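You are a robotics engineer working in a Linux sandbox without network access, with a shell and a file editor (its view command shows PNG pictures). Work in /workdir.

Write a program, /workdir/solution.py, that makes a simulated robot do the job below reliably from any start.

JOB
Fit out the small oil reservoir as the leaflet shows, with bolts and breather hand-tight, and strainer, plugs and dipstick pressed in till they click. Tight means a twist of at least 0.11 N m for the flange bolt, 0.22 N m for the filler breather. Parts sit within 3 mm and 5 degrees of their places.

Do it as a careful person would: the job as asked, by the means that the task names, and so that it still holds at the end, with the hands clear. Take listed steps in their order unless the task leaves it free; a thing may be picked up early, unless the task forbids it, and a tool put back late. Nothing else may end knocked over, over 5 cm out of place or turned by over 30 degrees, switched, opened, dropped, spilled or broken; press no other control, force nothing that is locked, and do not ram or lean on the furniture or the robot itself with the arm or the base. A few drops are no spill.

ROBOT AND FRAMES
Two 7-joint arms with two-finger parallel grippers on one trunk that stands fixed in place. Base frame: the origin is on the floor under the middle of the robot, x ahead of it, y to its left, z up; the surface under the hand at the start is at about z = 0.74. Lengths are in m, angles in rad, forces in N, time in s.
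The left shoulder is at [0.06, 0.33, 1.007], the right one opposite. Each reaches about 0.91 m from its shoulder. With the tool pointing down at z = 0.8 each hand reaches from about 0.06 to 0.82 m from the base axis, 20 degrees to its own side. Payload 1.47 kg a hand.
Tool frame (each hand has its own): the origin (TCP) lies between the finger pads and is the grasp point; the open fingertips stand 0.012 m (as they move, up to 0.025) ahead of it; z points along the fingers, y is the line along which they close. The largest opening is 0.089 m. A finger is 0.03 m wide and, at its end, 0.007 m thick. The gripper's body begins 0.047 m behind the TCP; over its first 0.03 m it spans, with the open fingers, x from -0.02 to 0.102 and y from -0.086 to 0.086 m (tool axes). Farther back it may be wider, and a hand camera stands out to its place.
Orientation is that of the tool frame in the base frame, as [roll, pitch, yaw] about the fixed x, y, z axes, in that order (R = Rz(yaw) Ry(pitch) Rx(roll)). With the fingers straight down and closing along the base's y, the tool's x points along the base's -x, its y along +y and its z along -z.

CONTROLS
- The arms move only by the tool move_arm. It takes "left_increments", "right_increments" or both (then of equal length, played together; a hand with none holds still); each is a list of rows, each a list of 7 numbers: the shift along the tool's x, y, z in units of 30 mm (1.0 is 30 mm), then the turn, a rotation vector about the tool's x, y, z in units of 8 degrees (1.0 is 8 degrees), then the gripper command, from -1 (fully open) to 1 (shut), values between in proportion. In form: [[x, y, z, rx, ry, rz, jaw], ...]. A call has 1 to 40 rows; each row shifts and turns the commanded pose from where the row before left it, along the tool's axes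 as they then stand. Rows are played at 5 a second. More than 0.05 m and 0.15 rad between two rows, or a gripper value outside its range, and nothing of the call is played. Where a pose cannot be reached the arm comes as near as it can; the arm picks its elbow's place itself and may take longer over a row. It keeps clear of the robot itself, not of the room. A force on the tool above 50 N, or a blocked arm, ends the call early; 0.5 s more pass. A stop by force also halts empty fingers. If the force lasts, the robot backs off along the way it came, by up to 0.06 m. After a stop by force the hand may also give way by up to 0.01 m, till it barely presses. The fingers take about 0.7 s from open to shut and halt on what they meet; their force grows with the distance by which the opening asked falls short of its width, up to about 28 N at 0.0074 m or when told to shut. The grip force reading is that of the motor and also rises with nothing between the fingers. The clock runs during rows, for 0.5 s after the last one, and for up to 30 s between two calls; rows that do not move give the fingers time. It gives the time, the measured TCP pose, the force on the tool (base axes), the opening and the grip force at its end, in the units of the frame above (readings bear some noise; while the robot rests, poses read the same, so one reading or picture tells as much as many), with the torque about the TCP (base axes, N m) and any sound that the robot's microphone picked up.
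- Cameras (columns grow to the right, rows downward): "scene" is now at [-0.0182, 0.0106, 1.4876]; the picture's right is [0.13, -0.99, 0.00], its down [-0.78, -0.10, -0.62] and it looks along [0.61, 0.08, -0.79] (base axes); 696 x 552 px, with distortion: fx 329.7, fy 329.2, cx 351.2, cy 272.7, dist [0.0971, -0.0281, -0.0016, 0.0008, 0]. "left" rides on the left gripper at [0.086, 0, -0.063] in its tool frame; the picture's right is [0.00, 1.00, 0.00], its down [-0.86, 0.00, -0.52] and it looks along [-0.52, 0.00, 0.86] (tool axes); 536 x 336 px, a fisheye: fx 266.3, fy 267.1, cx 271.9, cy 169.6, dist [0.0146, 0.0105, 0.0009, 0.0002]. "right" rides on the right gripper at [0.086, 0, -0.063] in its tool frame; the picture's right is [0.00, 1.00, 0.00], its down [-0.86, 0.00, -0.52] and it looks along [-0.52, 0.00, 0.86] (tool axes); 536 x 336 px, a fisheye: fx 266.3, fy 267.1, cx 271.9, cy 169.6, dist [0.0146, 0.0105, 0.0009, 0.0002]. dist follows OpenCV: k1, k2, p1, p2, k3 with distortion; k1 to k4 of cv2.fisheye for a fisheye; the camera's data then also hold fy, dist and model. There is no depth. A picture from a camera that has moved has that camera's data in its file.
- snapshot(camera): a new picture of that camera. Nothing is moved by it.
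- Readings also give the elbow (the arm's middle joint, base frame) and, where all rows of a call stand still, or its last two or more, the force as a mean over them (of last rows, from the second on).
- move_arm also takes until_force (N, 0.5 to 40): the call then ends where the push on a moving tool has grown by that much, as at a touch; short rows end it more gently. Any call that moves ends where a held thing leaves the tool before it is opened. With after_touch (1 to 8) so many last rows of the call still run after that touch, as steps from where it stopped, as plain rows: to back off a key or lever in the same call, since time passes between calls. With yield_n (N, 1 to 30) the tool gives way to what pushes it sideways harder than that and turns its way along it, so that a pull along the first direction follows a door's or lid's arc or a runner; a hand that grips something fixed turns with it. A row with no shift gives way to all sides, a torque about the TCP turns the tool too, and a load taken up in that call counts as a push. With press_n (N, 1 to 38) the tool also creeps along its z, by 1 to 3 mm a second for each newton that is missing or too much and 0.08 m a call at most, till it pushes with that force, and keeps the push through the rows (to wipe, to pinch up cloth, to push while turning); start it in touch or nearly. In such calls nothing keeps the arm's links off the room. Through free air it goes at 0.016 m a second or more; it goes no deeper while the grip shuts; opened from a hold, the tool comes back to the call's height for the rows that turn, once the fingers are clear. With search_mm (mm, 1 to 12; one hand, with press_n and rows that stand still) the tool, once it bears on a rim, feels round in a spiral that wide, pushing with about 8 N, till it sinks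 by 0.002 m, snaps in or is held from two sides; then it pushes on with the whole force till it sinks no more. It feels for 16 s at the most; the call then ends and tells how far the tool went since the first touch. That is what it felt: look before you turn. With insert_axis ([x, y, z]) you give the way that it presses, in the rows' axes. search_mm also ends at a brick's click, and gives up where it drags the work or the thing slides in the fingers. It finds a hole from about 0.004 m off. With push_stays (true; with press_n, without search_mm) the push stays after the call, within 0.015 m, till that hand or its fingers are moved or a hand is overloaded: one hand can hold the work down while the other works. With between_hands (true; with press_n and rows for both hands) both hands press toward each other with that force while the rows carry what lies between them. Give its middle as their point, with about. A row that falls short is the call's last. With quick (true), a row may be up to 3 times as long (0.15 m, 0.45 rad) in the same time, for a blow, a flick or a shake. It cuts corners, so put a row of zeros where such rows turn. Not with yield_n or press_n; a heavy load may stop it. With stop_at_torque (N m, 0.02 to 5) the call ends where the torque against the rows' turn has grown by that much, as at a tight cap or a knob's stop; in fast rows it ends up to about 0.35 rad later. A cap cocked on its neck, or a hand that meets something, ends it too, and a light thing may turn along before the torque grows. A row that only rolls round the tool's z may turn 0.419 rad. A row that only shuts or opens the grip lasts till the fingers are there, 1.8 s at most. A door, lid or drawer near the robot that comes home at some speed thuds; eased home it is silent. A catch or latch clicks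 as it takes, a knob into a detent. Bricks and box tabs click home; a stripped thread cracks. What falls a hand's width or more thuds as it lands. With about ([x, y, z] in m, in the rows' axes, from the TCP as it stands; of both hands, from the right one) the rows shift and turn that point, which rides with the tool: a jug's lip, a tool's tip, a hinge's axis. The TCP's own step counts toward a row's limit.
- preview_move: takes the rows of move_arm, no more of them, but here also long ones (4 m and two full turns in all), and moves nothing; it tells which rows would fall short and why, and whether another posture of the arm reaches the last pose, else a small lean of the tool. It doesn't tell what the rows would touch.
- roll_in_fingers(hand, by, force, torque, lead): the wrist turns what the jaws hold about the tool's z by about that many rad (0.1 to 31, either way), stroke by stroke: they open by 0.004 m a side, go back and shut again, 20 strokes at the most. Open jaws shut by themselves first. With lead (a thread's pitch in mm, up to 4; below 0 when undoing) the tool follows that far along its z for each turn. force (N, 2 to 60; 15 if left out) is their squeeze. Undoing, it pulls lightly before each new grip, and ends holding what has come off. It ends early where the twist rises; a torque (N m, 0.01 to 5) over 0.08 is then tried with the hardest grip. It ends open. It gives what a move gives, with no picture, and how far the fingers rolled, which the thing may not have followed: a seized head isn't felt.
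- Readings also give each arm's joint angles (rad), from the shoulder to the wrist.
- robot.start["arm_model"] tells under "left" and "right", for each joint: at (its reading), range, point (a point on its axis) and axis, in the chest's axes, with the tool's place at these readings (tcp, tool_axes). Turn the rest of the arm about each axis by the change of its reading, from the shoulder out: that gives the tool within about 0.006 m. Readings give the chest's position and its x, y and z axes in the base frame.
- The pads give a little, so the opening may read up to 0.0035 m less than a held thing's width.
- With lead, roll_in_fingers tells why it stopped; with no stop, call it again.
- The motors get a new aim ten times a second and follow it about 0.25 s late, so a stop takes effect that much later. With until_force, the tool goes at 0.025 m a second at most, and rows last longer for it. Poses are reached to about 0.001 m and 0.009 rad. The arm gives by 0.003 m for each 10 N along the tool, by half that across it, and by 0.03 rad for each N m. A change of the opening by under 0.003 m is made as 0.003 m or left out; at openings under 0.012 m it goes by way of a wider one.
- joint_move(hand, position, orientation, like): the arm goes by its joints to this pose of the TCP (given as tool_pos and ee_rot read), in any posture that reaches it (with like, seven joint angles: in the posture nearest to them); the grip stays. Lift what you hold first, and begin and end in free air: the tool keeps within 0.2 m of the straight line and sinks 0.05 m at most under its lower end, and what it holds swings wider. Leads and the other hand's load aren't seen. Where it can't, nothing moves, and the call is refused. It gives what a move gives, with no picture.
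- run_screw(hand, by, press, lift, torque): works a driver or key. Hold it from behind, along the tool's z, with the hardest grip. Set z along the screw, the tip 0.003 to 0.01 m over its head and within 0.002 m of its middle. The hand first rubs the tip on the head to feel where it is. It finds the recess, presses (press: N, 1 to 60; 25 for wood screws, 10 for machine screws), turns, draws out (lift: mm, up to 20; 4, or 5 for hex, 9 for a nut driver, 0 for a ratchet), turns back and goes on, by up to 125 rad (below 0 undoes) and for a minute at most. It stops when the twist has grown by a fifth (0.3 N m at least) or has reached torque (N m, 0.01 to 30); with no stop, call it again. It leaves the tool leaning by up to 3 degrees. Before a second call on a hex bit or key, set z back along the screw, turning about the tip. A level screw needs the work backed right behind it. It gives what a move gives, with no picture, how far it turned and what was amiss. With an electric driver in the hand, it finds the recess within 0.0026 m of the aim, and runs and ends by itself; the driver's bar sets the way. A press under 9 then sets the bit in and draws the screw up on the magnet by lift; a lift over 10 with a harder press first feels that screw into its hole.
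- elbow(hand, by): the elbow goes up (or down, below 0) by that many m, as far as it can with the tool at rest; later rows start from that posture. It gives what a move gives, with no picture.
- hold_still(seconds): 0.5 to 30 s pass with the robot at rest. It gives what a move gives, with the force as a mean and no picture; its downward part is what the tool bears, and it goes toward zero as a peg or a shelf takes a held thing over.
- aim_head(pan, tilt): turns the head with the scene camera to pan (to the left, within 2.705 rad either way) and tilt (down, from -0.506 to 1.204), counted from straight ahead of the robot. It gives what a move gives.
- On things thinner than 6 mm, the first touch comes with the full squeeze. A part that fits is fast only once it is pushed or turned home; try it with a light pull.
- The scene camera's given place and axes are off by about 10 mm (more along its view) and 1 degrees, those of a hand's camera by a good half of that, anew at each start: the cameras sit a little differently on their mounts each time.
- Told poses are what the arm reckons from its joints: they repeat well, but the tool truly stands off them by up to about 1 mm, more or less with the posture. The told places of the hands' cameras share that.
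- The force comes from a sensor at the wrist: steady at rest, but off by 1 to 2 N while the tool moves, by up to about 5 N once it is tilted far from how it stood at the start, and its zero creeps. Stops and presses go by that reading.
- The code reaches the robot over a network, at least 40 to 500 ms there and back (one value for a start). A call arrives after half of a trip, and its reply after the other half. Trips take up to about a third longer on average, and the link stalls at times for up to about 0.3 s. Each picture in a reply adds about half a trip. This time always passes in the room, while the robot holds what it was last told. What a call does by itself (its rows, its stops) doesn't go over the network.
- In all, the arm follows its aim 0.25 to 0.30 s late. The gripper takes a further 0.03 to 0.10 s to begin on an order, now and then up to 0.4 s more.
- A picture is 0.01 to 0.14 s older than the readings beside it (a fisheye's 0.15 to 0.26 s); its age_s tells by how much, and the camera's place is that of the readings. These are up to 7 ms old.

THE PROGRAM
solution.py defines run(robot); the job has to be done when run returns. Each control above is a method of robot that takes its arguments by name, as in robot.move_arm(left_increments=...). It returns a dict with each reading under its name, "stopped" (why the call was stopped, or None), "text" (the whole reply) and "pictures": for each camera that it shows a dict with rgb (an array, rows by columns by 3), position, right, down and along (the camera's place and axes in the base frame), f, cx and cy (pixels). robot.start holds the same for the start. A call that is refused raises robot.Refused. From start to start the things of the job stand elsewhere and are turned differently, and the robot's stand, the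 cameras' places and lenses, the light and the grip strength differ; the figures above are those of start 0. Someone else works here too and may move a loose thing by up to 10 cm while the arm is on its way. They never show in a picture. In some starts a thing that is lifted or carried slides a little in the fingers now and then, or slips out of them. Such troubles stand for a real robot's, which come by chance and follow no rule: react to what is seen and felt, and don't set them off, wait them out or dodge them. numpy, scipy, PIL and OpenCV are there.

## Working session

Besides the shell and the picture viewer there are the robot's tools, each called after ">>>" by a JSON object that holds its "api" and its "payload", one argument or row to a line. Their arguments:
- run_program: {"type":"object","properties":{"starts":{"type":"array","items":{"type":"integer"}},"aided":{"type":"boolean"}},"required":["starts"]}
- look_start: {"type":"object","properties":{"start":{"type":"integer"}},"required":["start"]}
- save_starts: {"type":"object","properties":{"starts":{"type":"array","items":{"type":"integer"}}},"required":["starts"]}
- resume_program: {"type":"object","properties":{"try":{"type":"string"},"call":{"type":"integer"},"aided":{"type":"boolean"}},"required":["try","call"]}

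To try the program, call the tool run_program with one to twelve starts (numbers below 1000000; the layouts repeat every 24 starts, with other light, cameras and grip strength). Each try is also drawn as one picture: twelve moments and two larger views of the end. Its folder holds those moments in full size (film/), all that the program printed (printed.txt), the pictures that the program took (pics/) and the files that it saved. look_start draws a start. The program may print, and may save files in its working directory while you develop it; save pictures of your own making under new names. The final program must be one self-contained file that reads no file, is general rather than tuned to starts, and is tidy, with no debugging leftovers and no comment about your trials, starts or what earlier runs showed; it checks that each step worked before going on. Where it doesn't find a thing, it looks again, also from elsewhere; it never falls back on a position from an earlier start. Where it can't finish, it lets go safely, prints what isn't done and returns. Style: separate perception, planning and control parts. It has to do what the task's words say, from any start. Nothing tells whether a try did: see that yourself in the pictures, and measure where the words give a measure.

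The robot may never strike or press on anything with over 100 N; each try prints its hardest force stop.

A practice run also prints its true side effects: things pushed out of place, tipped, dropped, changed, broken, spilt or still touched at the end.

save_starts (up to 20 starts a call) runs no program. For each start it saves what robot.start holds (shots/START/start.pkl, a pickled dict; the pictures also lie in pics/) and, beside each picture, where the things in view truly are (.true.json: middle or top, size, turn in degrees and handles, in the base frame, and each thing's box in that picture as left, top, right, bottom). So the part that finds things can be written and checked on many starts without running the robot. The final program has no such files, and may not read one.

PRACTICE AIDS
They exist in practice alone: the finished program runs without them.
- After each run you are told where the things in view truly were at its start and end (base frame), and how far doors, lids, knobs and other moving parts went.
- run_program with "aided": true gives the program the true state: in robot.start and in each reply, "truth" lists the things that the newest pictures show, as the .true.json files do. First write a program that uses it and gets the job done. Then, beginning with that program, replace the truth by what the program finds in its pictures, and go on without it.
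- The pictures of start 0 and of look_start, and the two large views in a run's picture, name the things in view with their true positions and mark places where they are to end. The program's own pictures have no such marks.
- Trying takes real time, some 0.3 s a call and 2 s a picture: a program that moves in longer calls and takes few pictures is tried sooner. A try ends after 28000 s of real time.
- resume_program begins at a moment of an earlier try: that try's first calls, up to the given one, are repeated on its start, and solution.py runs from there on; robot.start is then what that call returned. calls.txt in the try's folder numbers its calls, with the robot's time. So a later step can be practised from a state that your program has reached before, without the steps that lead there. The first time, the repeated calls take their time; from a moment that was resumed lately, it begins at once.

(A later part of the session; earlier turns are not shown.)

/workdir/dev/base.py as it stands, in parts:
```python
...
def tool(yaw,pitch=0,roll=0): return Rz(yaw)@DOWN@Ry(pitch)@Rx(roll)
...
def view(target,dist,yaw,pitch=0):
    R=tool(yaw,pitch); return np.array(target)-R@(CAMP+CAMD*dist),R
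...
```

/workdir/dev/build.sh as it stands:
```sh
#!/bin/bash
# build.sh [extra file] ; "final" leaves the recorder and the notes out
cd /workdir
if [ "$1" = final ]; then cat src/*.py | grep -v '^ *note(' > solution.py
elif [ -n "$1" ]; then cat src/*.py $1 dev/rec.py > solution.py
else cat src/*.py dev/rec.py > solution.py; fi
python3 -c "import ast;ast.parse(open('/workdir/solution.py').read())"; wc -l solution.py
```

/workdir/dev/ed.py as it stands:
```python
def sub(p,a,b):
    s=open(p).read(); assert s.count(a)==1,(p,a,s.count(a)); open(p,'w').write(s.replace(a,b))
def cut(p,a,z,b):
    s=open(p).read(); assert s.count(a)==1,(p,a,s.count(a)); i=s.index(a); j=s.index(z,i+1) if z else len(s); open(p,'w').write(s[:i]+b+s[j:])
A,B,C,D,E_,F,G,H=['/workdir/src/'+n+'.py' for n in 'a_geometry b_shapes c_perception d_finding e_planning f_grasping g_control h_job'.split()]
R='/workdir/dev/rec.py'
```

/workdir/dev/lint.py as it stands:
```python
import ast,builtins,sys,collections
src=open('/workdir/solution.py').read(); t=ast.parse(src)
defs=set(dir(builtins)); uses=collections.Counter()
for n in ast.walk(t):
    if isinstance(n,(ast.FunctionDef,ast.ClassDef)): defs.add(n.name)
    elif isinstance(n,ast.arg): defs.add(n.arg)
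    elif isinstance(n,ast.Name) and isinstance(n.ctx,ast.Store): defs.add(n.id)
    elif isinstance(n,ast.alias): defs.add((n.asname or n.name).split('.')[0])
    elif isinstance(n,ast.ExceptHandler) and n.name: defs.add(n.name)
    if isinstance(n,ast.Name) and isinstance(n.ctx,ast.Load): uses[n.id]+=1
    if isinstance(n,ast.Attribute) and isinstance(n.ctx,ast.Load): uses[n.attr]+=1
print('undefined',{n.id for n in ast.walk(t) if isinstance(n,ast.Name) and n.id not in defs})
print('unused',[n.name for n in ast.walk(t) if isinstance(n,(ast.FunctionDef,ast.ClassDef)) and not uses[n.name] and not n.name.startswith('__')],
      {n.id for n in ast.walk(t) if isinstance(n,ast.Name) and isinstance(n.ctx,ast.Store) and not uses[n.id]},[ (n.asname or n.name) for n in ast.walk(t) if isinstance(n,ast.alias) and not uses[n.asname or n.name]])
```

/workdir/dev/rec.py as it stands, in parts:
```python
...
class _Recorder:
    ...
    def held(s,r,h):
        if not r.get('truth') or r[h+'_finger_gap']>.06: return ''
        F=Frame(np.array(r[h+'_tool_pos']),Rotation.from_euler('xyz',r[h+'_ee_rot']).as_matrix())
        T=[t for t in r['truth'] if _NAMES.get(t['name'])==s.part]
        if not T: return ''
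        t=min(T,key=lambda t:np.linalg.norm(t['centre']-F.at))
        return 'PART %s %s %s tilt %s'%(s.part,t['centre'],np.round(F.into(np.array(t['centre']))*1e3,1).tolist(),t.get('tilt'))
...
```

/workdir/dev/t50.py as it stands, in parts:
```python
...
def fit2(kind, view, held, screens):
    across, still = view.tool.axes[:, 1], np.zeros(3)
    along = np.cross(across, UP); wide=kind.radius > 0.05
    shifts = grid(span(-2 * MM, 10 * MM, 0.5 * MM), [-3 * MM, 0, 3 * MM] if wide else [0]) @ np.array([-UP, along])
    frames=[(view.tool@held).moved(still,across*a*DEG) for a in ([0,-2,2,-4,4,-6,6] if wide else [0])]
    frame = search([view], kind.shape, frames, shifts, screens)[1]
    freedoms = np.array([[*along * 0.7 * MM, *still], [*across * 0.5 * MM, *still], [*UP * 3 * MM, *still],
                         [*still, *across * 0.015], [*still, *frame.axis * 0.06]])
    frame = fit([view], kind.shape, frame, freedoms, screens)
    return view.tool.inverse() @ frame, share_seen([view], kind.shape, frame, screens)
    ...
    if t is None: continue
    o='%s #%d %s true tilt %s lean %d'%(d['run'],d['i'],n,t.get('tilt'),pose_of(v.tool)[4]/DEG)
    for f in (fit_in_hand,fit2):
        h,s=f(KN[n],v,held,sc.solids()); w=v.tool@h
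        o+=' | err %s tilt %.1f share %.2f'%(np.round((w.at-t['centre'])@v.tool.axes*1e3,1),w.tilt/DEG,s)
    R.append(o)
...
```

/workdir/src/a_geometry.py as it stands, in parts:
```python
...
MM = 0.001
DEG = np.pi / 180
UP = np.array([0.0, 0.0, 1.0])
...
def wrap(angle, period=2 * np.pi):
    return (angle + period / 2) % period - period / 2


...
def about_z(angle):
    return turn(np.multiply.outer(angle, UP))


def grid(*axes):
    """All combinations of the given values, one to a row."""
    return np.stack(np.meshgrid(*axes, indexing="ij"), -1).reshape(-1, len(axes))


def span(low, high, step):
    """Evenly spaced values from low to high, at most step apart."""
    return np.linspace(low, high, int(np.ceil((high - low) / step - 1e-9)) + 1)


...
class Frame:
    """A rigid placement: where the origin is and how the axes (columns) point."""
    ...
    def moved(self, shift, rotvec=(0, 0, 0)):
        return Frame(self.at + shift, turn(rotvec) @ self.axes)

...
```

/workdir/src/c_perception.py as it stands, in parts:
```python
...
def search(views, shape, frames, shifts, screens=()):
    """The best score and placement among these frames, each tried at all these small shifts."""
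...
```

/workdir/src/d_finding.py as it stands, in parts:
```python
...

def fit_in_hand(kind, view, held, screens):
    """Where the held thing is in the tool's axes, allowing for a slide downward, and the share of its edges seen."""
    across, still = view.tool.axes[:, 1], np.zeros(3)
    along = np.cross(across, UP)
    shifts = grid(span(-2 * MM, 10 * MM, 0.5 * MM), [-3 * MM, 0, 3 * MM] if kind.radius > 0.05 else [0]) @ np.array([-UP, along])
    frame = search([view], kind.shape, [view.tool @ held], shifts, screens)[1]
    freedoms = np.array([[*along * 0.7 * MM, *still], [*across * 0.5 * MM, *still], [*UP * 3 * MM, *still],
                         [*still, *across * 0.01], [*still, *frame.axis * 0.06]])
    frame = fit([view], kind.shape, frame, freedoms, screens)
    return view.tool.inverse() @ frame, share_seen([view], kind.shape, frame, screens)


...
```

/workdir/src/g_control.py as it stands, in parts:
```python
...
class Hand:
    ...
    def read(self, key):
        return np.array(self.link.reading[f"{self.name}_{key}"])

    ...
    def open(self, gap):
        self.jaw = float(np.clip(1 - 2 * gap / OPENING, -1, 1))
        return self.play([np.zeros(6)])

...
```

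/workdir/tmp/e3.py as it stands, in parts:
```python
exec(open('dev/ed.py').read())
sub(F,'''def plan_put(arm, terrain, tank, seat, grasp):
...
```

View /workdir/tmp/a.png

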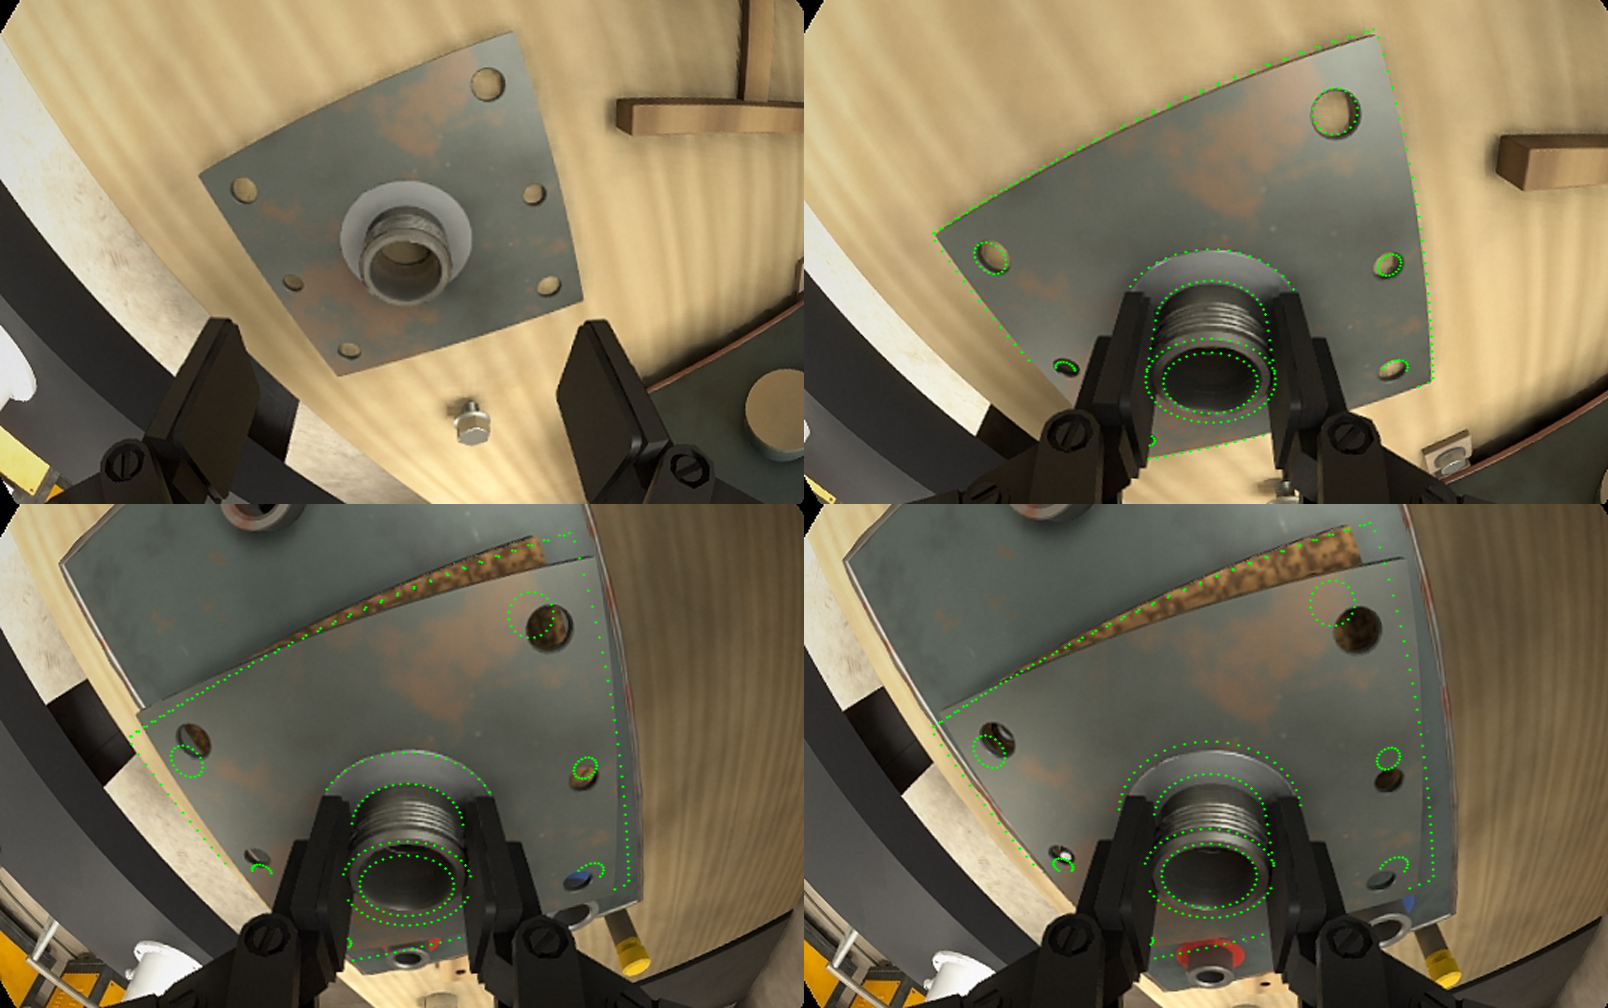

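```bash
cd /workdir && python3 - <<'EOF'
exec(open('dev/ed.py').read())
sub('dev/t50.py',"frames=[(view.tool@held).moved(still,across*a*DEG) for a in ([0,-2,2,-4,4,-6,6] if wide else [0])]","frames=[view.tool@held@Frame(still,about_z(a*DEG)) for a in (span(-12,12,1) if wide else [0])]")
sub('dev/t50.py',"[-3 * MM, 0, 3 * MM] if wide","span(-3 * MM, 3 * MM, 1*MM) if wide")
sub('dev/t50.py',"*across * 0.015]","*across * 0.01]")
sub('dev/t50.py',"tilt %.1f share %.2f'%(np.round((w.at-t['centre'])@v.tool.axes*1e3,1),w.tilt/DEG,s)","yaw %.1f share %.2f'%(np.round((w.at-t['centre'])@v.tool.axes*1e3,1),wrap(w.yaw-(t['yaw']+90)*DEG,np.pi)/DEG,s)")
EOF
OMP_NUM_THREADS=1 python3 dev/t50.py cover > tmp/o1.txt & OMP_NUM_THREADS=1 python3 dev/t50.py gasket > tmp/o2.txt; wait; cat tmp/o1.txt tmp/o2.txt | sed 's/_start/ /; s/true tilt/t/; s/share //g'
```

```text
025 133 #34 cover t 0 lean 0 | err [-0.3 -0.9 -0.8] yaw -0.5 0.49 | err [-0.4 -0.9 -0.9] yaw -0.6 0.50
025 134 #34 cover t 0 lean 0 | err [-0.1 -0.5 -1.3] yaw -0.1 0.46 | err [-0.1 -0.5 -1.3] yaw -0.1 0.46
025 135 #34 cover t 0 lean 0 | err [-0.4 -0.  -1.3] yaw -0.5 0.54 | err [-0.4 -0.  -1.3] yaw -0.5 0.54
025 136 #49 cover t 0 lean 0 | err [-0.6  0.9 -0.6] yaw -0.3 0.51 | err [-0.7  0.9 -0.6] yaw -0.2 0.52
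025 137 #34 cover t 0 lean 4 | err [-0.3 -0.9  0.3] yaw 0.3 0.44 | err [ 1.  -0.2 -0.5] yaw 0.2 0.42
025 138 #34 cover t 1 lean -5 | err [ 0.1  1.2 -0.4] yaw -0.2 0.51 | err [ 0.1  1.2 -0.4] yaw -0.2 0.51
025 139 #38 cover t 1 lean 0 | err [-0.1 -0.4 -1.8] yaw -0.5 0.48 | err [-0.1 -0.4 -1.8] yaw -0.5 0.48
025 140 #34 cover t 0 lean 0 | err [-0.1 -0.2 -1.4] yaw -0.2 0.50 | err [-0.1 -0.2 -1.4] yaw -0.2 0.50
025 141 #40 cover t 0 lean 0 | err [-0.2 -0.5 -0.5] yaw 0.4 0.57 | err [-0.5 -1.   0. ] yaw 0.4 0.60
025 143 #37 cover t 0 lean 0 | err [-0.   0.4 -1.3] yaw -0.6 0.46 | err [-0.   0.4 -1.3] yaw -0.6 0.46
026 144 #34 cover t 0 lean 0 | err [-0.8  0.2 -0.4] yaw -0.4 0.53 | err [-0.8  0.2 -0.4] yaw -0.4 0.53
026 146 #34 cover t 0 lean -4 | err [ 0.7 -0.1 -4.1] yaw 0.7 0.46 | err [-0.   0.4 -1.5] yaw -0.1 0.53
026 146 #35 cover t 0 lean -4 | err [-1.1 -0.4 -0. ] yaw 0.6 0.50 | err [-0.4  0.2 -1.1] yaw 0.5 0.55
026 146 #36 cover t 1 lean -4 | err [-0.4 -0.1 -1. ] yaw 0.5 0.57 | err [-0.4 -0.1 -1.1] yaw 0.5 0.57
026 148 #34 cover t 0 lean 0 | err [ 0.4 -0.1 -0.9] yaw 0.1 0.54 | err [ 0.4 -0.1 -0.9] yaw 0.1 0.54
026 149 #34 cover t 0 lean 0 | err [-0.2  0.6  0.4] yaw -0.8 0.42 | err [-0.2  0.5 -1.5] yaw 0.2 0.53
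026 149 #35 cover t 0 lean 0 | err [ 0.2  0.3 -2.2] yaw -0.2 0.56 | err [ 0.2  0.2 -2.1] yaw -0.2 0.57
026 149 #36 cover t 0 lean 0 | err [ 0.7  0.6 -1.6] yaw -0.1 0.53 | err [ 0.7  0.6 -1.6] yaw -0.1 0.53
026 149 #37 cover t 0 lean 0 | err [ 0.4  1.  -1.8] yaw 0.1 0.57 | err [ 0.4  1.  -1.8] yaw 0.1 0.57
026 150 #34 cover t 0 lean 0 | err [ 1.  -0.  -1.1] yaw 0.7 0.52 | err [ 0.9 -0.  -1.1] yaw 0.8 0.53
026 151 #34 cover t 0 lean 0 | err [-0.1 -0.4 -0.1] yaw 0.1 0.51 | err [-0.1 -0.4 -0.1] yaw 0.1 0.51
026 152 #34 cover t 0 lean 0 | err [ 0.6  0.5 -0.6] yaw 0.3 0.48 | err [ 0.5  0.5 -0.6] yaw 0.3 0.48
027 132 #34 cover t 0 lean 0 | err [ 0.2 -0.1 -0.9] yaw -0.3 0.55 | err [ 0.2 -0.1 -0.9] yaw -0.3 0.55
027 145 #34 cover t 0 lean 0 | err [ 3.5 -0.3 -2. ] yaw 5.1 0.32 | err [-0.1  0.3 -0.1] yaw -0.1 0.56
027 145 #35 cover t 2 lean 0 | err [ 4.9 -0.5  1.8] yaw 5.0 0.35 | err [ 0.8  0.5 -1.4] yaw -0.6 0.51
027 145 #36 cover t 2 lean 0 | err [ 5.5 -1.4  1.5] yaw 5.0 0.35 | err [ 1.  -0.4 -0.4] yaw -1.0 0.47
027 145 #37 cover t 4 lean 1 | err [ 5.5 -1.1  1.4] yaw 5.9 0.36 | err [ 5.6 -1.1  1.3] yaw 5.9 0.35
027 145 #38 cover t 5 lean 2 | err [ 0.6 -0.5 -0.5] yaw 9.0 0.27 | err [ 0.4 -0.4 -0.5] yaw -0.4 0.50
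027 145 #39 cover t 4 lean 2 | err [-2.2 -0.3  3.7] yaw 8.7 0.25 | err [ 0.8  0.2 -0.3] yaw -1.0 0.48
027 145 #40 cover t 3 lean 2 | err [-1.8 -0.8  3. ] yaw 9.2 0.34 | err [ 0.4 -0.5  0.2] yaw 0.4 0.50
027 145 #48 cover t 5 lean 0 | err [-0.6 -0.5  2.2] yaw -0.4 0.44 | err [-0.6 -0.5  2.2] yaw -0.4 0.44
027 147 #43 cover t 0 lean 0 | err [ 1.3  0.1 -1.2] yaw 0.1 0.44 | err [ 0.6  0.3 -1.2] yaw 0.4 0.47
027 147 #44 cover t 2 lean 0 | err [0.6 0.5 0.5] yaw 0.7 0.43 | err [0.5 0.4 0.5] yaw 0.7 0.44
027 153 #48 cover t 1 lean 0 | err [-0.9  0.  -0.8] yaw 0.4 0.50 | err [-0.9  0.  -0.8] yaw 0.3 0.49
027 155 #34 cover t 0 lean 4 | err [-1.3 -0.1  0.2] yaw -0.1 0.52 | err [-1.4 -0.1  0.2] yaw -0.1 0.53
027 156 #34 cover t 0 lean 0 | err [-0.3  1.  -0.3] yaw 0.3 0.57 | err [-0.4  1.  -0.3] yaw 0.3 0.57
027 161 #34 cover t 0 lean 5 | err [-0.1 -0.4 -1.6] yaw -0.5 0.50 | err [-0.1 -0.4 -1.6] yaw -0.5 0.50
025 133 #28 gasket t 0 lean 0 | err [-0.5  0.9  0.6] yaw 0.2 0.70 | err [-0.5  0.9  0.5] yaw 0.2 0.69
025 134 #28 gasket t 1 lean 0 | err [-0.5  0.   0.5] yaw 0.2 0.71 | err [-0.5  0.   0.5] yaw 0.2 0.71
025 135 #28 gasket t 1 lean 0 | err [-0.3  0.2 -0.6] yaw 0.1 0.67 | err [-0.3  0.2 -0.6] yaw 0.1 0.67
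025 136 #37 gasket t 0 lean 0 | err [0.2 0.1 0.8] yaw -0.2 0.68 | err [0.2 0.1 0.8] yaw -0.2 0.68
025 137 #28 gasket t 1 lean 0 | err [-0.3  0.1  0.5] yaw -0.0 0.71 | err [-0.3  0.1  0.5] yaw -0.0 0.71
025 138 #28 gasket t 1 lean 0 | err [0.2 0.3 0.2] yaw 0.2 0.76 | err [0.2 0.3 0.2] yaw 0.2 0.76
025 139 #32 gasket t 1 lean 0 | err [ 0.   0.8 -0.1] yaw 0.1 0.68 | err [ 0.   0.8 -0.1] yaw 0.1 0.68
025 140 #28 gasket t 1 lean 0 | err [ 0.9 -0.2 -0.2] yaw 0.7 0.66 | err [ 0.9 -0.2 -0.2] yaw 0.7 0.66
025 141 #32 gasket t 0 lean 0 | err [-0.1 -0.3  0.8] yaw -0.1 0.75 | err [-0.1 -0.3  0.8] yaw -0.1 0.75
025 141 #33 gasket t 1 lean 0 | err [-0.5 -1.3  0.6] yaw -0.0 0.76 | err [-0.5 -1.3  0.6] yaw -0.0 0.76
025 141 #34 gasket t 0 lean 0 | err [-0.1 -1.   0.8] yaw -0.0 0.75 | err [-0.1 -1.   0.8] yaw -0.0 0.75
025 143 #31 gasket t 0 lean 0 | err [-0.5 -0.1 -0.2] yaw 0.7 0.72 | err [-0.5 -0.1 -0.2] yaw 0.7 0.72
026 144 #28 gasket t 0 lean 0 | err [-0.9  0.5  1.3] yaw 0.1 0.74 | err [-0.9  0.5  1.3] yaw 0.1 0.74
026 146 #28 gasket t 0 lean 0 | err [ 0.2 -0.4 -0.7] yaw 0.2 0.66 | err [ 0.2 -0.4 -0.7] yaw 0.2 0.66
026 148 #28 gasket t 0 lean 0 | err [-0.6 -0.3 -0.6] yaw 0.7 0.75 | err [-0.6 -0.3 -0.6] yaw 0.6 0.75
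026 149 #28 gasket t 0 lean 0 | err [-0.2  0.4 -0.4] yaw 0.0 0.65 | err [-0.2  0.4 -0.4] yaw 0.0 0.65
026 150 #28 gasket t 1 lean 0 | err [ 0.3 -0.5  0. ] yaw 0.3 0.68 | err [ 0.3 -0.5  0. ] yaw 0.3 0.68
026 151 #28 gasket t 0 lean 0 | err [-0.5  0.2  0.3] yaw -0.1 0.70 | err [-0.5  0.2  0.3] yaw -0.1 0.70
026 152 #28 gasket t 0 lean 0 | err [-0.  -0.4 -0. ] yaw -0.0 0.66 | err [-0.  -0.4 -0. ] yaw -0.0 0.66
027 132 #28 gasket t 0 lean 0 | err [-0.5 -0.  -0.2] yaw -0.6 0.69 | err [-0.5 -0.  -0.2] yaw -0.6 0.69
027 145 #28 gasket t 0 lean 0 | err [-1.5 -0.7 -1. ] yaw 0.1 0.71 | err [-1.6 -0.7 -0.9] yaw 0.1 0.71
027 147 #37 gasket t 0 lean 0 | err [-0.7 -1.  -0.5] yaw 0.7 0.68 | err [-0.7 -1.  -0.5] yaw 0.7 0.68
027 153 #35 gasket t 0 lean 0 | err [-0.7 -0.3 -0.1] yaw 0.1 0.70 | err [-0.7 -0.3 -0.1] yaw 0.1 0.70
027 155 #28 gasket t 0 lean 0 | err [ 0.8 -0.3  0.1] yaw 0.0 0.53 | err [ 0.7 -0.4  0.2] yaw 0.1 0.53
027 156 #28 gasket t 0 lean 0 | err [0.1 0.9 0.6] yaw 0.3 0.78 | err [0.1 0.9 0.6] yaw 0.3 0.78
027 161 #28 gasket t 0 lean 0 | err [-1.4 -0.5  1.1] yaw 0.1 0.69 | err [-1.4 -0.5  1.1] yaw 0.1 0.69
```

```bash
cd /workdir && python3 - <<'EOF'
exec(open('dev/ed.py').read())
cut(D,'def fit_in_hand(','    freedoms = np.array([[*along','''def fit_in_hand(kind, view, held, screens):
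    """Where the held thing is in the tool's axes, allowing for a slide and a spin, and the share of its edges seen."""
    across, still, wide = view.tool.axes[:, 1], np.zeros(3), kind.radius > 0.05
    along = np.cross(across, UP)
    shifts = grid(span(-2 * MM, 10 * MM, 0.5 * MM), span(-3 * MM, 3 * MM, 1 * MM) if wide else [0]) @ np.array([-UP, along])
    frames = [view.tool @ held @ Frame(still, about_z(spin)) for spin in (span(-20, 20, 1) * DEG if wide else [0])]
    frame = search([view], kind.shape, frames, shifts, screens)[1]
''')
EOF
dev/build.sh; python3 dev/lint.py; cat dev/mk43.py dev/t43.py dev/sum43.py; ls -la tmp/*.pkl
```

```text
2435 solution.py
undefined set()
unused [] {'_'} []
# collect the close inspections of the logged runs -> tmp/close.pkl
import glob,pickle,re,numpy as np
out=[]
for r in sorted(glob.glob('runs/02[1-9]_start*')+glob.glob('runs/0[3-9]?_start*')):
    try: L=pickle.load(open(r+'/log.pkl','rb'))
    except Exception: continue
    for l in open(r+'/trace.txt'):
        m=re.match(r'## \d+ [\d.]+ #(\d+) measured ([a-z ]+) ([\d.]+) ([\d.]+)',l)
        if m and L[int(m[1])].get('truth'):
            i=int(m[1]); ds=[d for d in L[i-1:i+1] if d['cam']==L[i]['cam'] and d['things']and str(d['things'])==str(L[i]['things'])]
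            out.append(dict(run=r[5:],i=i,kind=m[2],old=(float(m[3]),float(m[4])),ds=ds))
pickle.dump(out,open('tmp/close.pkl','wb')); print(len(out))
# benchmark of Scene.measure: t43.py PART NPARTS [kinds|hard]
exec(open('dev/lib.py').read())
cv2.setNumThreads(1)
C=pickle.load(open('tmp/close.pkl','rb')); part,n=int(sys.argv[1]),int(sys.argv[2]); sel=sys.argv[3:]
rng=np.random.default_rng(1); last=[]
def note(*a,**k): last[:]=a
for j,c in enumerate(C):
    jit=rng.normal(size=2)*.003
    if j%n!=part: continue
    kind=KN[c['kind']]
    if not kind.low_grips: continue
    V=[]
    for d in c['ds']:
        v=mkview({**d,'pic':dict(d['pic'])},d['mount']); v.bench_tint=d['bench_tint']; V.append(v)
    sc=scene_at(V[-1]); T=[t for t in sc.all(kind) if t.known and not t.seat]
    if not T: continue
    th=min(T,key=lambda t:sum(np.linalg.norm(v.project(t.frame.out(kind.anchor))-[270,168]) for v in V))
    name=c['kind']; tr=[t for v in V for t in [truth_near(v,name,th.frame.at)] if t]
    t=min(tr,key=lambda t:np.linalg.norm(t['centre']-th.frame.at)) if tr else None
    d0=np.linalg.norm((t['centre']-th.frame.at)[:2]) if t else 9
    if 'hard' in sel and d0<.03 and t['tilt']<3 and j%8: continue
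    if sel and 'hard' not in sel and name not in sel: continue
    th.frame=th.frame.moved(np.r_[jit,0]); t0=time.time(); ok=sc.measure(th,V); e=np.linalg.norm(th.frame.at-t['centre'])*1e3 if t else 999
    print(c['run'],c['i'],name.replace(' ','_'),len(V),'d0 %.0f'%(d0*1e3),'tilt %d %d'%(t['tilt'] if t else -1,th.frame.tilt/DEG),'err %.1f'%e,'score %.2f %.2f %.2f'%((last[2]+2*last[3])/3,last[2],last[3]),int(ok),'%.1fs'%(time.time()-t0),'az %d'%(bearing(th.frame.axis)/DEG),flush=True)
import sys,numpy as np
R=[l.split() for f in sys.argv[1:] for l in open(f)]
bad=[];n=0;ab=[]
for r in sorted(R):
    d0,tt,tf,e,s=float(r[5]),int(r[7]),int(r[8]),float(r[10]),float(r[12])
    if d0>25: ab.append(s); 
    if d0>25 and e>4:
        if s>.33: print('ABSENT',*r)
        continue
    n+=1
    if e>3 or abs(tt-tf)>8 or s<.45: print('BAD' if e>3 or abs(tt-tf)>8 else 'LOW',*r)
print(n,'present',len(ab),'absent; mean time',np.mean([float(r[16][:-1]) for r in R]))
-rw-r--r-- 1 agent agent 25551587 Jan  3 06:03 tmp/inhand0.pkl
-rw-r--r-- 1 agent agent 25483780 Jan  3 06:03 tmp/inhand1.pkl
-rw-r--r-- 1 agent agent 25290817 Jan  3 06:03 tmp/inhand2.pkl
-rw-r--r-- 1 agent agent 25270649 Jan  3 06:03 tmp/inhand3.pkl
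-rw-r--r-- 1 agent agent    59051 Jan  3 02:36 tmp/layouts.pkl
-rw-r--r-- 1 agent agent     1274 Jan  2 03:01 tmp/tank_rough.pkl
-rw-r--r-- 1 agent agent     2139 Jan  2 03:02 tmp/truth2.pkl
```

```bash
cd /workdir && python3 dev/mk43.py && (OMP_NUM_THREADS=1 timeout 550 python3 dev/t43.py 0 2 "blue plug" "red plug" > tmp/o1.txt 2>&1 & OMP_NUM_THREADS=1 timeout 550 python3 dev/t43.py 1 2 "blue plug" "red plug" > tmp/o2.txt 2>&1; wait); python3 dev/sum43.py tmp/o1.txt tmp/o2.txt; grep -h start153 tmp/o1.txt tmp/o2.txt
```

```text
323
54 present 0 absent; mean time 0.7888888888888889
027_start153 100 red_plug 2 d0 1 tilt 0 0 err 0.3 score 0.74 0.96 0.63 1 0.7s az 0
027_start153 108 blue_plug 2 d0 4 tilt 61 55 err 0.9 score 0.73 0.97 0.60 1 1.5s az 31
027_start153 114 blue_plug 2 d0 5 tilt 61 63 err 0.9 score 0.73 0.98 0.61 1 1.5s az 46
027_start153 121 blue_plug 2 d0 2 tilt 61 64 err 0.8 score 0.71 0.99 0.57 1 1.4s az -6
027_start153 93 blue_plug 2 d0 1 tilt 0 0 err 1.1 score 0.77 0.98 0.67 1 0.6s az 0
027_start153 105 blue_plug 2 d0 2 tilt 61 57 err 1.1 score 0.73 0.98 0.61 1 1.5s az 33
027_start153 111 blue_plug 2 d0 6 tilt 61 60 err 1.3 score 0.72 0.97 0.59 1 1.4s az 34
027_start153 118 blue_plug 2 d0 4 tilt 61 59 err 0.9 score 0.74 0.98 0.62 1 1.4s az -7
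```

>>> {"api": "run_program", "payload": {
  "starts": [176,187,160,165,159,169,172,185],
  "aided": true
}}

```text
start 176: the program ran to its end; ended at 1496 s after 648 calls; force stops 0; side effects: none; picture: runs/028_start176/film.png
truly, at the start (base frame, m): cork gasket middle [0.664, 0.238, 0.755], turned -91.0 degrees; cover plate middle [0.395, 0.083, 0.753], turned 1.0 degrees; filler screen middle [0.724, -0.175, 0.758], turned -12.0 degrees; suction strainer middle [0.441, 0.261, 0.761], turned -166.0 degrees; flange bolt middle [0.368, -0.054, 0.752], turned -26.0 degrees; flange bolt middle [0.372, -0.298, 0.752], turned 45.0 degrees; flange bolt middle [0.535, -0.321, 0.752], turned -67.0 degrees; flange bolt middle [0.378, -0.14, 0.752], turned -116.0 degrees; filler breather middle [0.7, -0.382, 0.763], turned -30.0 degrees; red port plug middle [0.451, -0.106, 0.752], turned -144.0 degrees; dipstick middle [0.563, -0.171, 0.808], turned -86.0 degrees; dipstick stand middle [0.563, -0.171, 0.79], turned -86.0 degrees; bolt holder middle [0.45, -0.305, 0.751], turned -90.0 degrees
truly, at the end (base frame, m): cork gasket middle [0.57, -0.01, 0.877], turned -90.0 degrees; cover plate middle [0.57, -0.01, 0.892], turned -90.0 degrees; flange bolt middle [0.621, 0.037, 0.882], turned -45.0 degrees; flange bolt middle [0.519, 0.037, 0.882], turned 83.0 degrees; flange bolt middle [0.519, -0.057, 0.882], turned -38.0 degrees; flange bolt middle [0.621, -0.057, 0.882], turned -112.0 degrees; filler breather middle [0.57, -0.01, 0.916], turned 10.0 degrees; red port plug middle [0.526, -0.114, 0.887], turned -144.0 degrees; blue port plug middle [0.614, -0.114, 0.886], turned 180.0 degrees; dipstick middle [0.57, 0.094, 0.854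], turned -115.0 degrees
[648] All parts are fitted.
[648] cpu 110 pictures 97

start 187: the program ran to its end; ended at 2602 s after 979 calls; force stops 0; side effects: none; picture: runs/028_start187/film.png
truly, at the start (base frame, m): cork gasket middle [0.478, 0.266, 0.755], turned -105.0 degrees; cover plate middle [0.307, 0.093, 0.753], turned 5.0 degrees; filler screen middle [0.269, -0.058, 0.758], turned -125.0 degrees; suction strainer middle [0.312, 0.329, 0.761], turned 167.0 degrees; flange bolt middle [0.668, -0.089, 0.752], turned 64.0 degrees; flange bolt middle [0.539, -0.435, 0.752], turned 75.0 degrees; flange bolt middle [0.393, -0.465, 0.752], turned -136.0 degrees; flange bolt middle [0.575, -0.311, 0.752], turned 162.0 degrees; filler breather middle [0.248, -0.29, 0.763], turned -137.0 degrees; red port plug middle [0.35, -0.018, 0.752], turned 108.0 degrees; blue port plug middle [0.341, -0.08, 0.752], turned -64.0 degrees; dipstick middle [0.592, -0.252, 0.808], turned -87.0 degrees; bolt holder middle [0.35, -0.305, 0.751], turned -90.0 degrees; gasket rest middle [0.478, 0.266, 0.747], turned -105.0 degrees; dipstick stand middle [0.592, -0.252, 0.79], turned -87.0 degrees
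truly, at the end (base frame, m): cork gasket middle [0.47, -0.01, 0.877], turned -90.0 degrees; cover plate middle [0.47, -0.01, 0.892], turned -90.0 degrees; filler screen middle [0.269, -0.058, 0.758], turned -125.0 degrees; flange bolt middle [0.419, -0.057, 0.882], turned 83.0 degrees; flange bolt middle [0.521, -0.057, 0.882], turned 126.0 degrees; flange bolt middle [0.419, 0.037, 0.882], turned -67.0 degrees; flange bolt middle [0.499, -0.158, 0.752], turned 1.0 degrees; filler breather middle [0.248, -0.29, 0.763], turned -137.0 degrees; red port plug middle [0.35, -0.018, 0.752], turned 108.0 degrees; blue port plug middle [0.341, -0.08, 0.752], turned -64.0 degrees; dipstick middle [0.592, -0.252, 0.808], turned -87.0 degrees; bolt holder middle [0.35, -0.305, 0.751], turned -90.0 degrees; dipstick stand middle [0.592, -0.252, 0.79], turned -87.0 degrees
[979] CUT OFF
[979] cpu 397 pictures 181

start 160: the program ran to its end; ended at 1473 s after 648 calls; force stops 0; side effects: none; picture: runs/028_start160/film.png
truly, at the start (base frame, m): cork gasket middle [0.579, 0.27, 0.755], turned -81.0 degrees; cover plate middle [0.599, 0.507, 0.753], turned 160.0 degrees; filler screen middle [0.741, -0.269, 0.758], turned 116.0 degrees; suction strainer middle [0.487, 0.105, 0.761], turned 174.0 degrees; flange bolt middle [0.471, 0.036, 0.752], turned 64.0 degrees; flange bolt middle [0.426, -0.081, 0.752], turned 82.0 degrees; flange bolt middle [0.681, -0.361, 0.752], turned 134.0 degrees; filler breather middle [0.852, -0.269, 0.763], turned -162.0 degrees; red port plug middle [0.485, -0.112, 0.752], turned -126.0 degrees; blue port plug middle [0.483, -0.398, 0.752], turned 112.0 degrees; dipstick middle [0.682, -0.173, 0.808],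 turned -101.0 degrees; gasket rest middle [0.579, 0.27, 0.747], turned -81.0 degrees
truly, at the end (base frame, m): cork gasket middle [0.62, 0.04, 0.877], turned -90.0 degrees; cover plate middle [0.62, 0.04, 0.892], turned 90.0 degrees; filler screen middle [0.62, 0.041, 0.895], turned 147.0 degrees; flange bolt middle [0.569, 0.087, 0.882], turned 40.0 degrees; flange bolt middle [0.671, -0.007, 0.882], turned 139.0 degrees; flange bolt middle [0.671, 0.087, 0.882], turned 112.0 degrees; flange bolt middle [0.569, -0.007, 0.882], turned 172.0 degrees; filler breather middle [0.62, 0.04, 0.916], turned -140.0 degrees; red port plug middle [0.576, -0.064, 0.886], turned -126.0 degrees; blue port plug middle [0.664, -0.064, 0.886], turned 141.0 degrees; dipstick middle [0.62, 0.144, 0.854], turned -73.0 degrees
[648] All parts are fitted.
[648] cpu 130 pictures 97

start 165: the program ran to its end; ended at 1695 s after 701 calls; force stops 0; side effects: none; picture: runs/028_start165/film.png
truly, at the start (base frame, m): cork gasket middle [0.661, 0.337, 0.755], turned -95.0 degrees; cover plate middle [0.495, 0.365, 0.753], turned 6.0 degrees; filler screen middle [0.436, -0.365, 0.758], turned -163.0 degrees; suction strainer middle [0.423, 0.123, 0.761], turned -97.0 degrees; flange bolt middle [0.634, -0.294, 0.752], turned -78.0 degrees; flange bolt middle [0.807, -0.418, 0.752], turned -140.0 degrees; flange bolt middle [0.475, -0.014, 0.752], turned 112.0 degrees; flange bolt middle [0.39, -0.121, 0.752], turned -66.0 degrees; filler breather middle [0.748, -0.199, 0.763], turned 112.0 degrees; red port plug middle [0.458, 0.044, 0.752], turned 85.0 degrees; blue port plug middle [0.408, -0.246, 0.752], turned -95.0 degrees; dipstick middle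 [0.654, -0.137, 0.808], turned -113.0 degrees; bolt holder middle [0.535, -0.274, 0.751], turned -89.0 degrees; dipstick stand middle [0.654, -0.137, 0.79], turned -113.0 degrees
truly, at the end (base frame, m): cork gasket middle [0.62, 0.04, 0.877], turned -90.0 degrees; cover plate middle [0.62, 0.04, 0.892], turned -90.0 degrees; flange bolt middle [0.671, -0.007, 0.882], turned 9.0 degrees; flange bolt middle [0.569, -0.007, 0.882], turned -98.0 degrees; flange bolt middle [0.569, 0.087, 0.882], turned 127.0 degrees; flange bolt middle [0.671, 0.087, 0.882], turned -23.0 degrees; filler breather middle [0.62, 0.04, 0.916], turned 130.0 degrees; red port plug middle [0.576, -0.064, 0.886], turned 142.0 degrees; blue port plug middle [0.664, -0.064, 0.886], turned -80.0 degrees; dipstick middle [0.62, 0.144, 0.854], turned -113.0 degrees
[701] All parts are fitted.
[701] cpu 178 pictures 104

start 159: the program ran to its end; ended at 1398 s after 632 calls; force stops 0; side effects: none; picture: runs/028_start159/film.png
truly, at the start (base frame, m): cork gasket middle [0.665, 0.134, 0.755], turned -117.0 degrees; cover plate middle [0.408, 0.188, 0.753], turned -162.0 degrees; filler screen middle [0.598, -0.473, 0.758], turned -82.0 degrees; suction strainer middle [0.566, 0.317, 0.761], turned -96.0 degrees; flange bolt middle [0.355, -0.499, 0.752], turned -98.0 degrees; flange bolt middle [0.585, -0.415, 0.752], turned -94.0 degrees; flange bolt middle [0.36, -0.326, 0.752], turned -151.0 degrees; flange bolt middle [0.542, -0.357, 0.752], turned -94.0 degrees; filler breather middle [0.771, -0.314, 0.763], turned 121.0 degrees; blue port plug middle [0.495, -0.554, 0.752], turned -99.0 degrees; dipstick middle [0.664, -0.317, 0.808], turned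 -101.0 degrees; bolt holder middle [0.45, -0.405, 0.751], turned -90.0 degrees; dipstick stand middle [0.664, -0.317, 0.79], turned -101.0 degrees; gasket rest middle [0.665, 0.134, 0.747], turned -117.0 degrees
truly, at the end (base frame, m): cork gasket middle [0.57, -0.11, 0.877], turned 90.0 degrees; cover plate middle [0.57, -0.11, 0.892], turned 90.0 degrees; flange bolt middle [0.519, -0.157, 0.882], turned -70.0 degrees; flange bolt middle [0.621, -0.063, 0.882], turned -53.0 degrees; flange bolt middle [0.519, -0.063, 0.882], turned -111.0 degrees; flange bolt middle [0.621, -0.157, 0.882], turned -93.0 degrees; filler breather middle [0.57, -0.11, 0.916], turned 144.0 degrees; red port plug middle [0.526, -0.214, 0.886], turned 173.0 degrees; blue port plug middle [0.614, -0.214, 0.886], turned 24.0 degrees; dipstick middle [0.57, -0.006, 0.854], turned -71.0 degrees; bolt holder middle [0.45, -0.405, 0.751], turned -90.0 degrees
[632] All parts are fitted.
[632] cpu 144 pictures 99

start 169: the program ran to its end; ended at 1782 s after 820 calls; force stops 0; side effects: none; picture: runs/028_start169/film.png
truly, at the start (base frame, m): cork gasket middle [0.611, 0.245, 0.755], turned -112.0 degrees; cover plate middle [0.433, 0.232, 0.753], turned -97.0 degrees; filler screen middle [0.547, -0.493, 0.758], turned 139.0 degrees; suction strainer middle [0.433, 0.37, 0.761], turned 159.0 degrees; flange bolt middle [0.409, 0.116, 0.752], turned 59.0 degrees; flange bolt middle [0.622, -0.308, 0.755], turned -112.0 degrees; flange bolt middle [0.432, -0.169, 0.752], turned -130.0 degrees; filler breather middle [0.426, -0.522, 0.763], turned 159.0 degrees; red port plug middle [0.435, -0.117, 0.752], turned -99.0 degrees; blue port plug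 middle [0.621, -0.213, 0.752], turned -96.0 degrees; dipstick middle [0.661, -0.306, 0.808], turned -101.0 degrees; bolt holder middle [0.528, -0.354, 0.751], turned -106.0 degrees; dipstick stand middle [0.661, -0.306, 0.79], turned -101.0 degrees; gasket rest middle [0.611, 0.245, 0.747], turned -112.0 degrees
truly, at the end (base frame, m): cork gasket middle [0.57, -0.06, 0.877], turned 90.0 degrees; cover plate middle [0.57, -0.06, 0.892], turned -90.0 degrees; flange bolt middle [0.621, -0.107, 0.882], turned -120.0 degrees; flange bolt middle [0.519, -0.013, 0.882], turned 83.0 degrees; flange bolt middle [0.621, -0.013, 0.882], turned -97.0 degrees; flange bolt middle [0.519, -0.107, 0.882], turned -112.0 degrees; filler breather middle [0.57, -0.06, 0.916], turned -156.0 degrees; red port plug middle [0.526, -0.164, 0.886], turned -100.0 degrees; blue port plug middle [0.614, -0.164, 0.886], turned -82.0 degrees; dipstick middle [0.57, 0.044, 0.854], turned -71.0 degrees
[820] All parts are fitted.
[820] cpu 173 pictures 134

start 172: the program ran to its end; ended at 2035 s after 846 calls; force stops 0; side effects: none; picture: runs/028_start172/film.png
truly, at the start (base frame, m): cork gasket middle [0.668, 0.261, 0.755], turned -66.0 degrees; cover plate middle [0.458, 0.385, 0.753], turned 90.0 degrees; filler screen middle [0.464, -0.115, 0.758], turned -98.0 degrees; suction strainer middle [0.69, 0.423, 0.761], turned 167.0 degrees; flange bolt middle [0.441, -0.432, 0.752], turned 0.0 degrees; flange bolt middle [0.485, -0.027, 0.752], turned -112.0 degrees; flange bolt middle [0.486, -0.184, 0.752], turned -132.0 degrees; filler breather middle [0.825, -0.27, 0.763], turned -166.0 degrees; red port plug middle [0.5, -0.451, 0.752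], turned 118.0 degrees; blue port plug middle [0.613, -0.169, 0.752], turned 119.0 degrees; dipstick middle [0.618, -0.275, 0.808], turned -125.0 degrees; bolt holder middle [0.5, -0.305, 0.751], turned -90.0 degrees; dipstick stand middle [0.618, -0.275, 0.79], turned -125.0 degrees
truly, at the end (base frame, m): cork gasket middle [0.62, -0.01, 0.877], turned 90.0 degrees; cover plate middle [0.621, -0.011, 0.892], turned 90.0 degrees; filler screen middle [0.62, -0.011, 0.895], turned -83.0 degrees; flange bolt middle [0.671, -0.057, 0.882], turned -33.0 degrees; flange bolt middle [0.569, 0.037, 0.882], turned 39.0 degrees; flange bolt middle [0.671, 0.037, 0.882], turned -115.0 degrees; flange bolt middle [0.569, -0.057, 0.882], turned -110.0 degrees; filler breather middle [0.621, -0.011, 0.916], turned -95.0 degrees; red port plug middle [0.576, -0.114, 0.886], turned 162.0 degrees; blue port plug middle [0.664, -0.114, 0.886], turned 118.0 degrees; dipstick middle [0.62, 0.094, 0.854], turned -94.0 degrees
[846] All parts are fitted.
[846] cpu 225 pictures 137

start 185: the program ran to its end; ended at 1540 s after 722 calls; force stops 0; side effects: none; picture: runs/028_start185/film.png
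truly, at the start (base frame, m): cork gasket middle [0.715, 0.21, 0.755], turned -90.0 degrees; cover plate middle [0.542, 0.186, 0.753], turned -66.0 degrees; filler screen middle [0.471, -0.232, 0.758], turned -79.0 degrees; suction strainer middle [0.647, 0.334, 0.761], turned 112.0 degrees; flange bolt middle [0.716, -0.527, 0.752], turned 180.0 degrees; flange bolt middle [0.634, -0.403, 0.752], turned 111.0 degrees; flange bolt middle [0.51, -0.484, 0.752], turned 166.0 degrees; flange bolt middle [0.548, -0.008, 0.752], turned 48.0 degrees; filler breather middle [0.921, -0.19, 0.763], turned 121.0 degrees; red port plug middle [0.659, -0.48, 0.752], turned -179.0 degrees; blue port plug middle [0.783, -0.334, 0.752], turned -137.0 degrees; dipstick middle [0.641, -0.207, 0.808], turned -120.0 degrees; bolt holder middle [0.55, -0.355, 0.751], turned -90.0 degrees; dipstick stand middle [0.641, -0.207, 0.79], turned -120.0 degrees
truly, at the end (base frame, m): cork gasket middle [0.67, -0.06, 0.877], turned -90.0 degrees; cover plate middle [0.67, -0.06, 0.892], turned -90.0 degrees; flange bolt middle [0.619, -0.107, 0.882], turned -142.0 degrees; flange bolt middle [0.721, -0.107, 0.882], turned 142.0 degrees; flange bolt middle [0.619, -0.013, 0.882], turned -128.0 degrees; flange bolt middle [0.721, -0.013, 0.882], turned 50.0 degrees; filler breather middle [0.67, -0.06, 0.916], turned -171.0 degrees; red port plug middle [0.626, -0.164, 0.886], turned -149.0 degrees; blue port plug middle [0.714, -0.164, 0.886], turned -122.0 degrees; dipstick middle [0.67, 0.044, 0.854], turned -151.0 degrees
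[722] All parts are fitted.
[722] cpu 171 pictures 100
```

```bash
cd /workdir && for s in 176 187 160 165 159 169 172 185; do echo "== $s"; grep -E "^## .*(Trying|Giving|plan strainer)" runs/028_start$s/trace.txt | cut -c1-170; done; cat dev/tr.sh
```

```text
== 176
## 77 194.4 #18 plan strainer right -30.0 0.853 False False 1.073 err [-0.3, 0.3, -0.6] tilt 90/90
## 103 278.2 #22 plan strainer left 0.0 0.31 False True 0.01 err [-0.2, -0.1, -0.4] tilt 0/0
== 187
## 76 212.2 #18 plan strainer right -30.0 1.058 False False 1.074 err [0.2, 0.1, -0.5] tilt 90/90
## 81 251.5 #18 Trying again: the right arm did not get there: it fell short.
## 92 276.5 #20 plan strainer right 45.0 1.622 False False 1.034 err [0.2, 0.2, -0.8] tilt 90/90
## 97 312.5 #20 Trying again: the right arm did not get there: it fell short.
## 108 335.5 #22 plan strainer right -30.0 2.056 False False 1.071 err [-0.1, -0.0, -0.6] tilt 90/90
## 113 372.2 #22 Trying again: the right arm did not get there: it fell short.
## 124 397.2 #24 plan strainer left 0.939 1.261 False False shift err [0.3, -0.0, -0.4] tilt 90/90
## 144 461.4 #28 plan strainer left 0.0 0.25 True True 0.301 err [-0.3, -0.0, -0.7] tilt 90/90
## 237 685.1 #43 Trying again: the cover has slipped out of the fingers.
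## 389 1066.2 #63 Trying again: the bolt has slipped out of the fingers.
## 492 1317.7 #77 Trying again: the bolt has slipped out of the fingers.
## 523 1407.0 #84 Trying again: the bolt has slipped out of the fingers.
## 623 1667.2 #96 Trying again: no way to take the bolt was found.
## 643 1735.5 #101 Trying again: no way to take the bolt was found.
## 663 1802.5 #106 Trying again: no way to take the bolt was found.
## 786 2087.4 #135 Trying again: no way to take the bolt was found.
## 806 2153.1 #140 Trying again: no way to take the bolt was found.
## 826 2221.0 #145 Trying again: no way to take the bolt was found.
## 949 2508.3 #174 Trying again: no way to take the bolt was found.
## 969 2565.4 #179 Trying again: no way to take the bolt was found.
== 160
## 77 195.4 #18 plan strainer right -30.0 0.848 False False 1.139 err [0.4, -0.2, -0.4] tilt 90/90
## 107 287.1 #22 plan strainer left 0.0 0.307 False True 0.009 err [-0.5, 0.0, -0.4] tilt 0/0
== 165
## 77 197.2 #18 plan strainer left -30.0 0.817 False False 1.345 err [-0.2, -0.1, -0.3] tilt 89/90
## 96 256.3 #22 plan strainer left 0.0 0.308 False True 0.009 err [-0.2, 0.1, 0.3] tilt 0/0
== 159
## 79 188.0 #18 plan strainer right 60.0 1.457 False False 0.583 err [-0.6, -0.1, -0.4] tilt 90/90
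## 105 264.6 #22 plan strainer right 0.0 0.328 False True 0.004 err [-0.2, -0.4, -0.4] tilt 0/0
== 169
## 78 180.3 #18 plan strainer left 45.0 1.792 False False 0.794 err [0.9, -0.4, 0.1] tilt 90/90
## 97 234.3 #22 plan strainer left 0.0 0.3 False True 0.004 err [1.0, -0.3, 0.2] tilt 0/0
## 220 495.6 #44 Trying again: the fingers did not shut on the bolt as they should.
## 313 675.3 #67 Trying again: the bolt has slipped out of the fingers.
== 172
## 78 197.0 #18 plan strainer left 60.0 1.835 False False 0.543 err [0.5, -0.5, 0.2] tilt 90/90
## 96 249.7 #22 plan strainer left 0.0 0.309 False True 0.08 err [-0.3, -0.1, -0.1] tilt 0/0
## 105 273.9 #24 Trying again: the strainer has slipped out of the fingers.
## 124 320.2 #29 Trying again: the strainer is not where it was.
## 143 370.7 #34 plan strainer left -30.0 0.837 False False 1.239 err [0.1, -0.3, -0.0] tilt 89/90
## 153 406.8 #36 Trying again: the strainer has slipped out of the fingers.
## 172 456.7 #41 plan strainer left -30.0 0.905 False False 1.263 err [0.4, -0.2, -0.3] tilt 90/90
## 190 510.3 #45 plan strainer left 0.0 0.303 False True 0.081 err [-0.3, -0.0, 0.2] tilt 0/0
## 203 538.0 #47 Trying again: the strainer has slipped out of the fingers.
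## 222 584.4 #52 plan strainer left 60.0 1.546 False False 0.547 err [0.2, 0.4, -0.1] tilt 89/90
## 240 640.1 #56 plan strainer left 0.0 0.303 False True 0.081 err [-0.3, -0.7, -0.4] tilt 0/0
## 313 786.6 #71 Trying again: the cover has slipped out of the fingers.
== 185
## 80 195.2 #18 plan strainer left 45.0 1.28 False False 0.846 err [-1.4, -0.3, -0.9] tilt 91/90
## 98 247.5 #22 plan strainer left 10.0 0.735 False True 0.647 err [-0.5, 0.1, -1.3] tilt 0/0
#!/bin/bash
# tr.sh RUNDIRSUFFIX from to [width]
awk -v a=$2 -v b=$3 '{n=($1=="##")?$2:$1} n>=a && n<=b' $(ls -d /workdir/runs/*_start$1 | tail -1)/trace.txt | sed -e 's/move_ //; s/, /,/g' | cut -c1-${4:-210}
```

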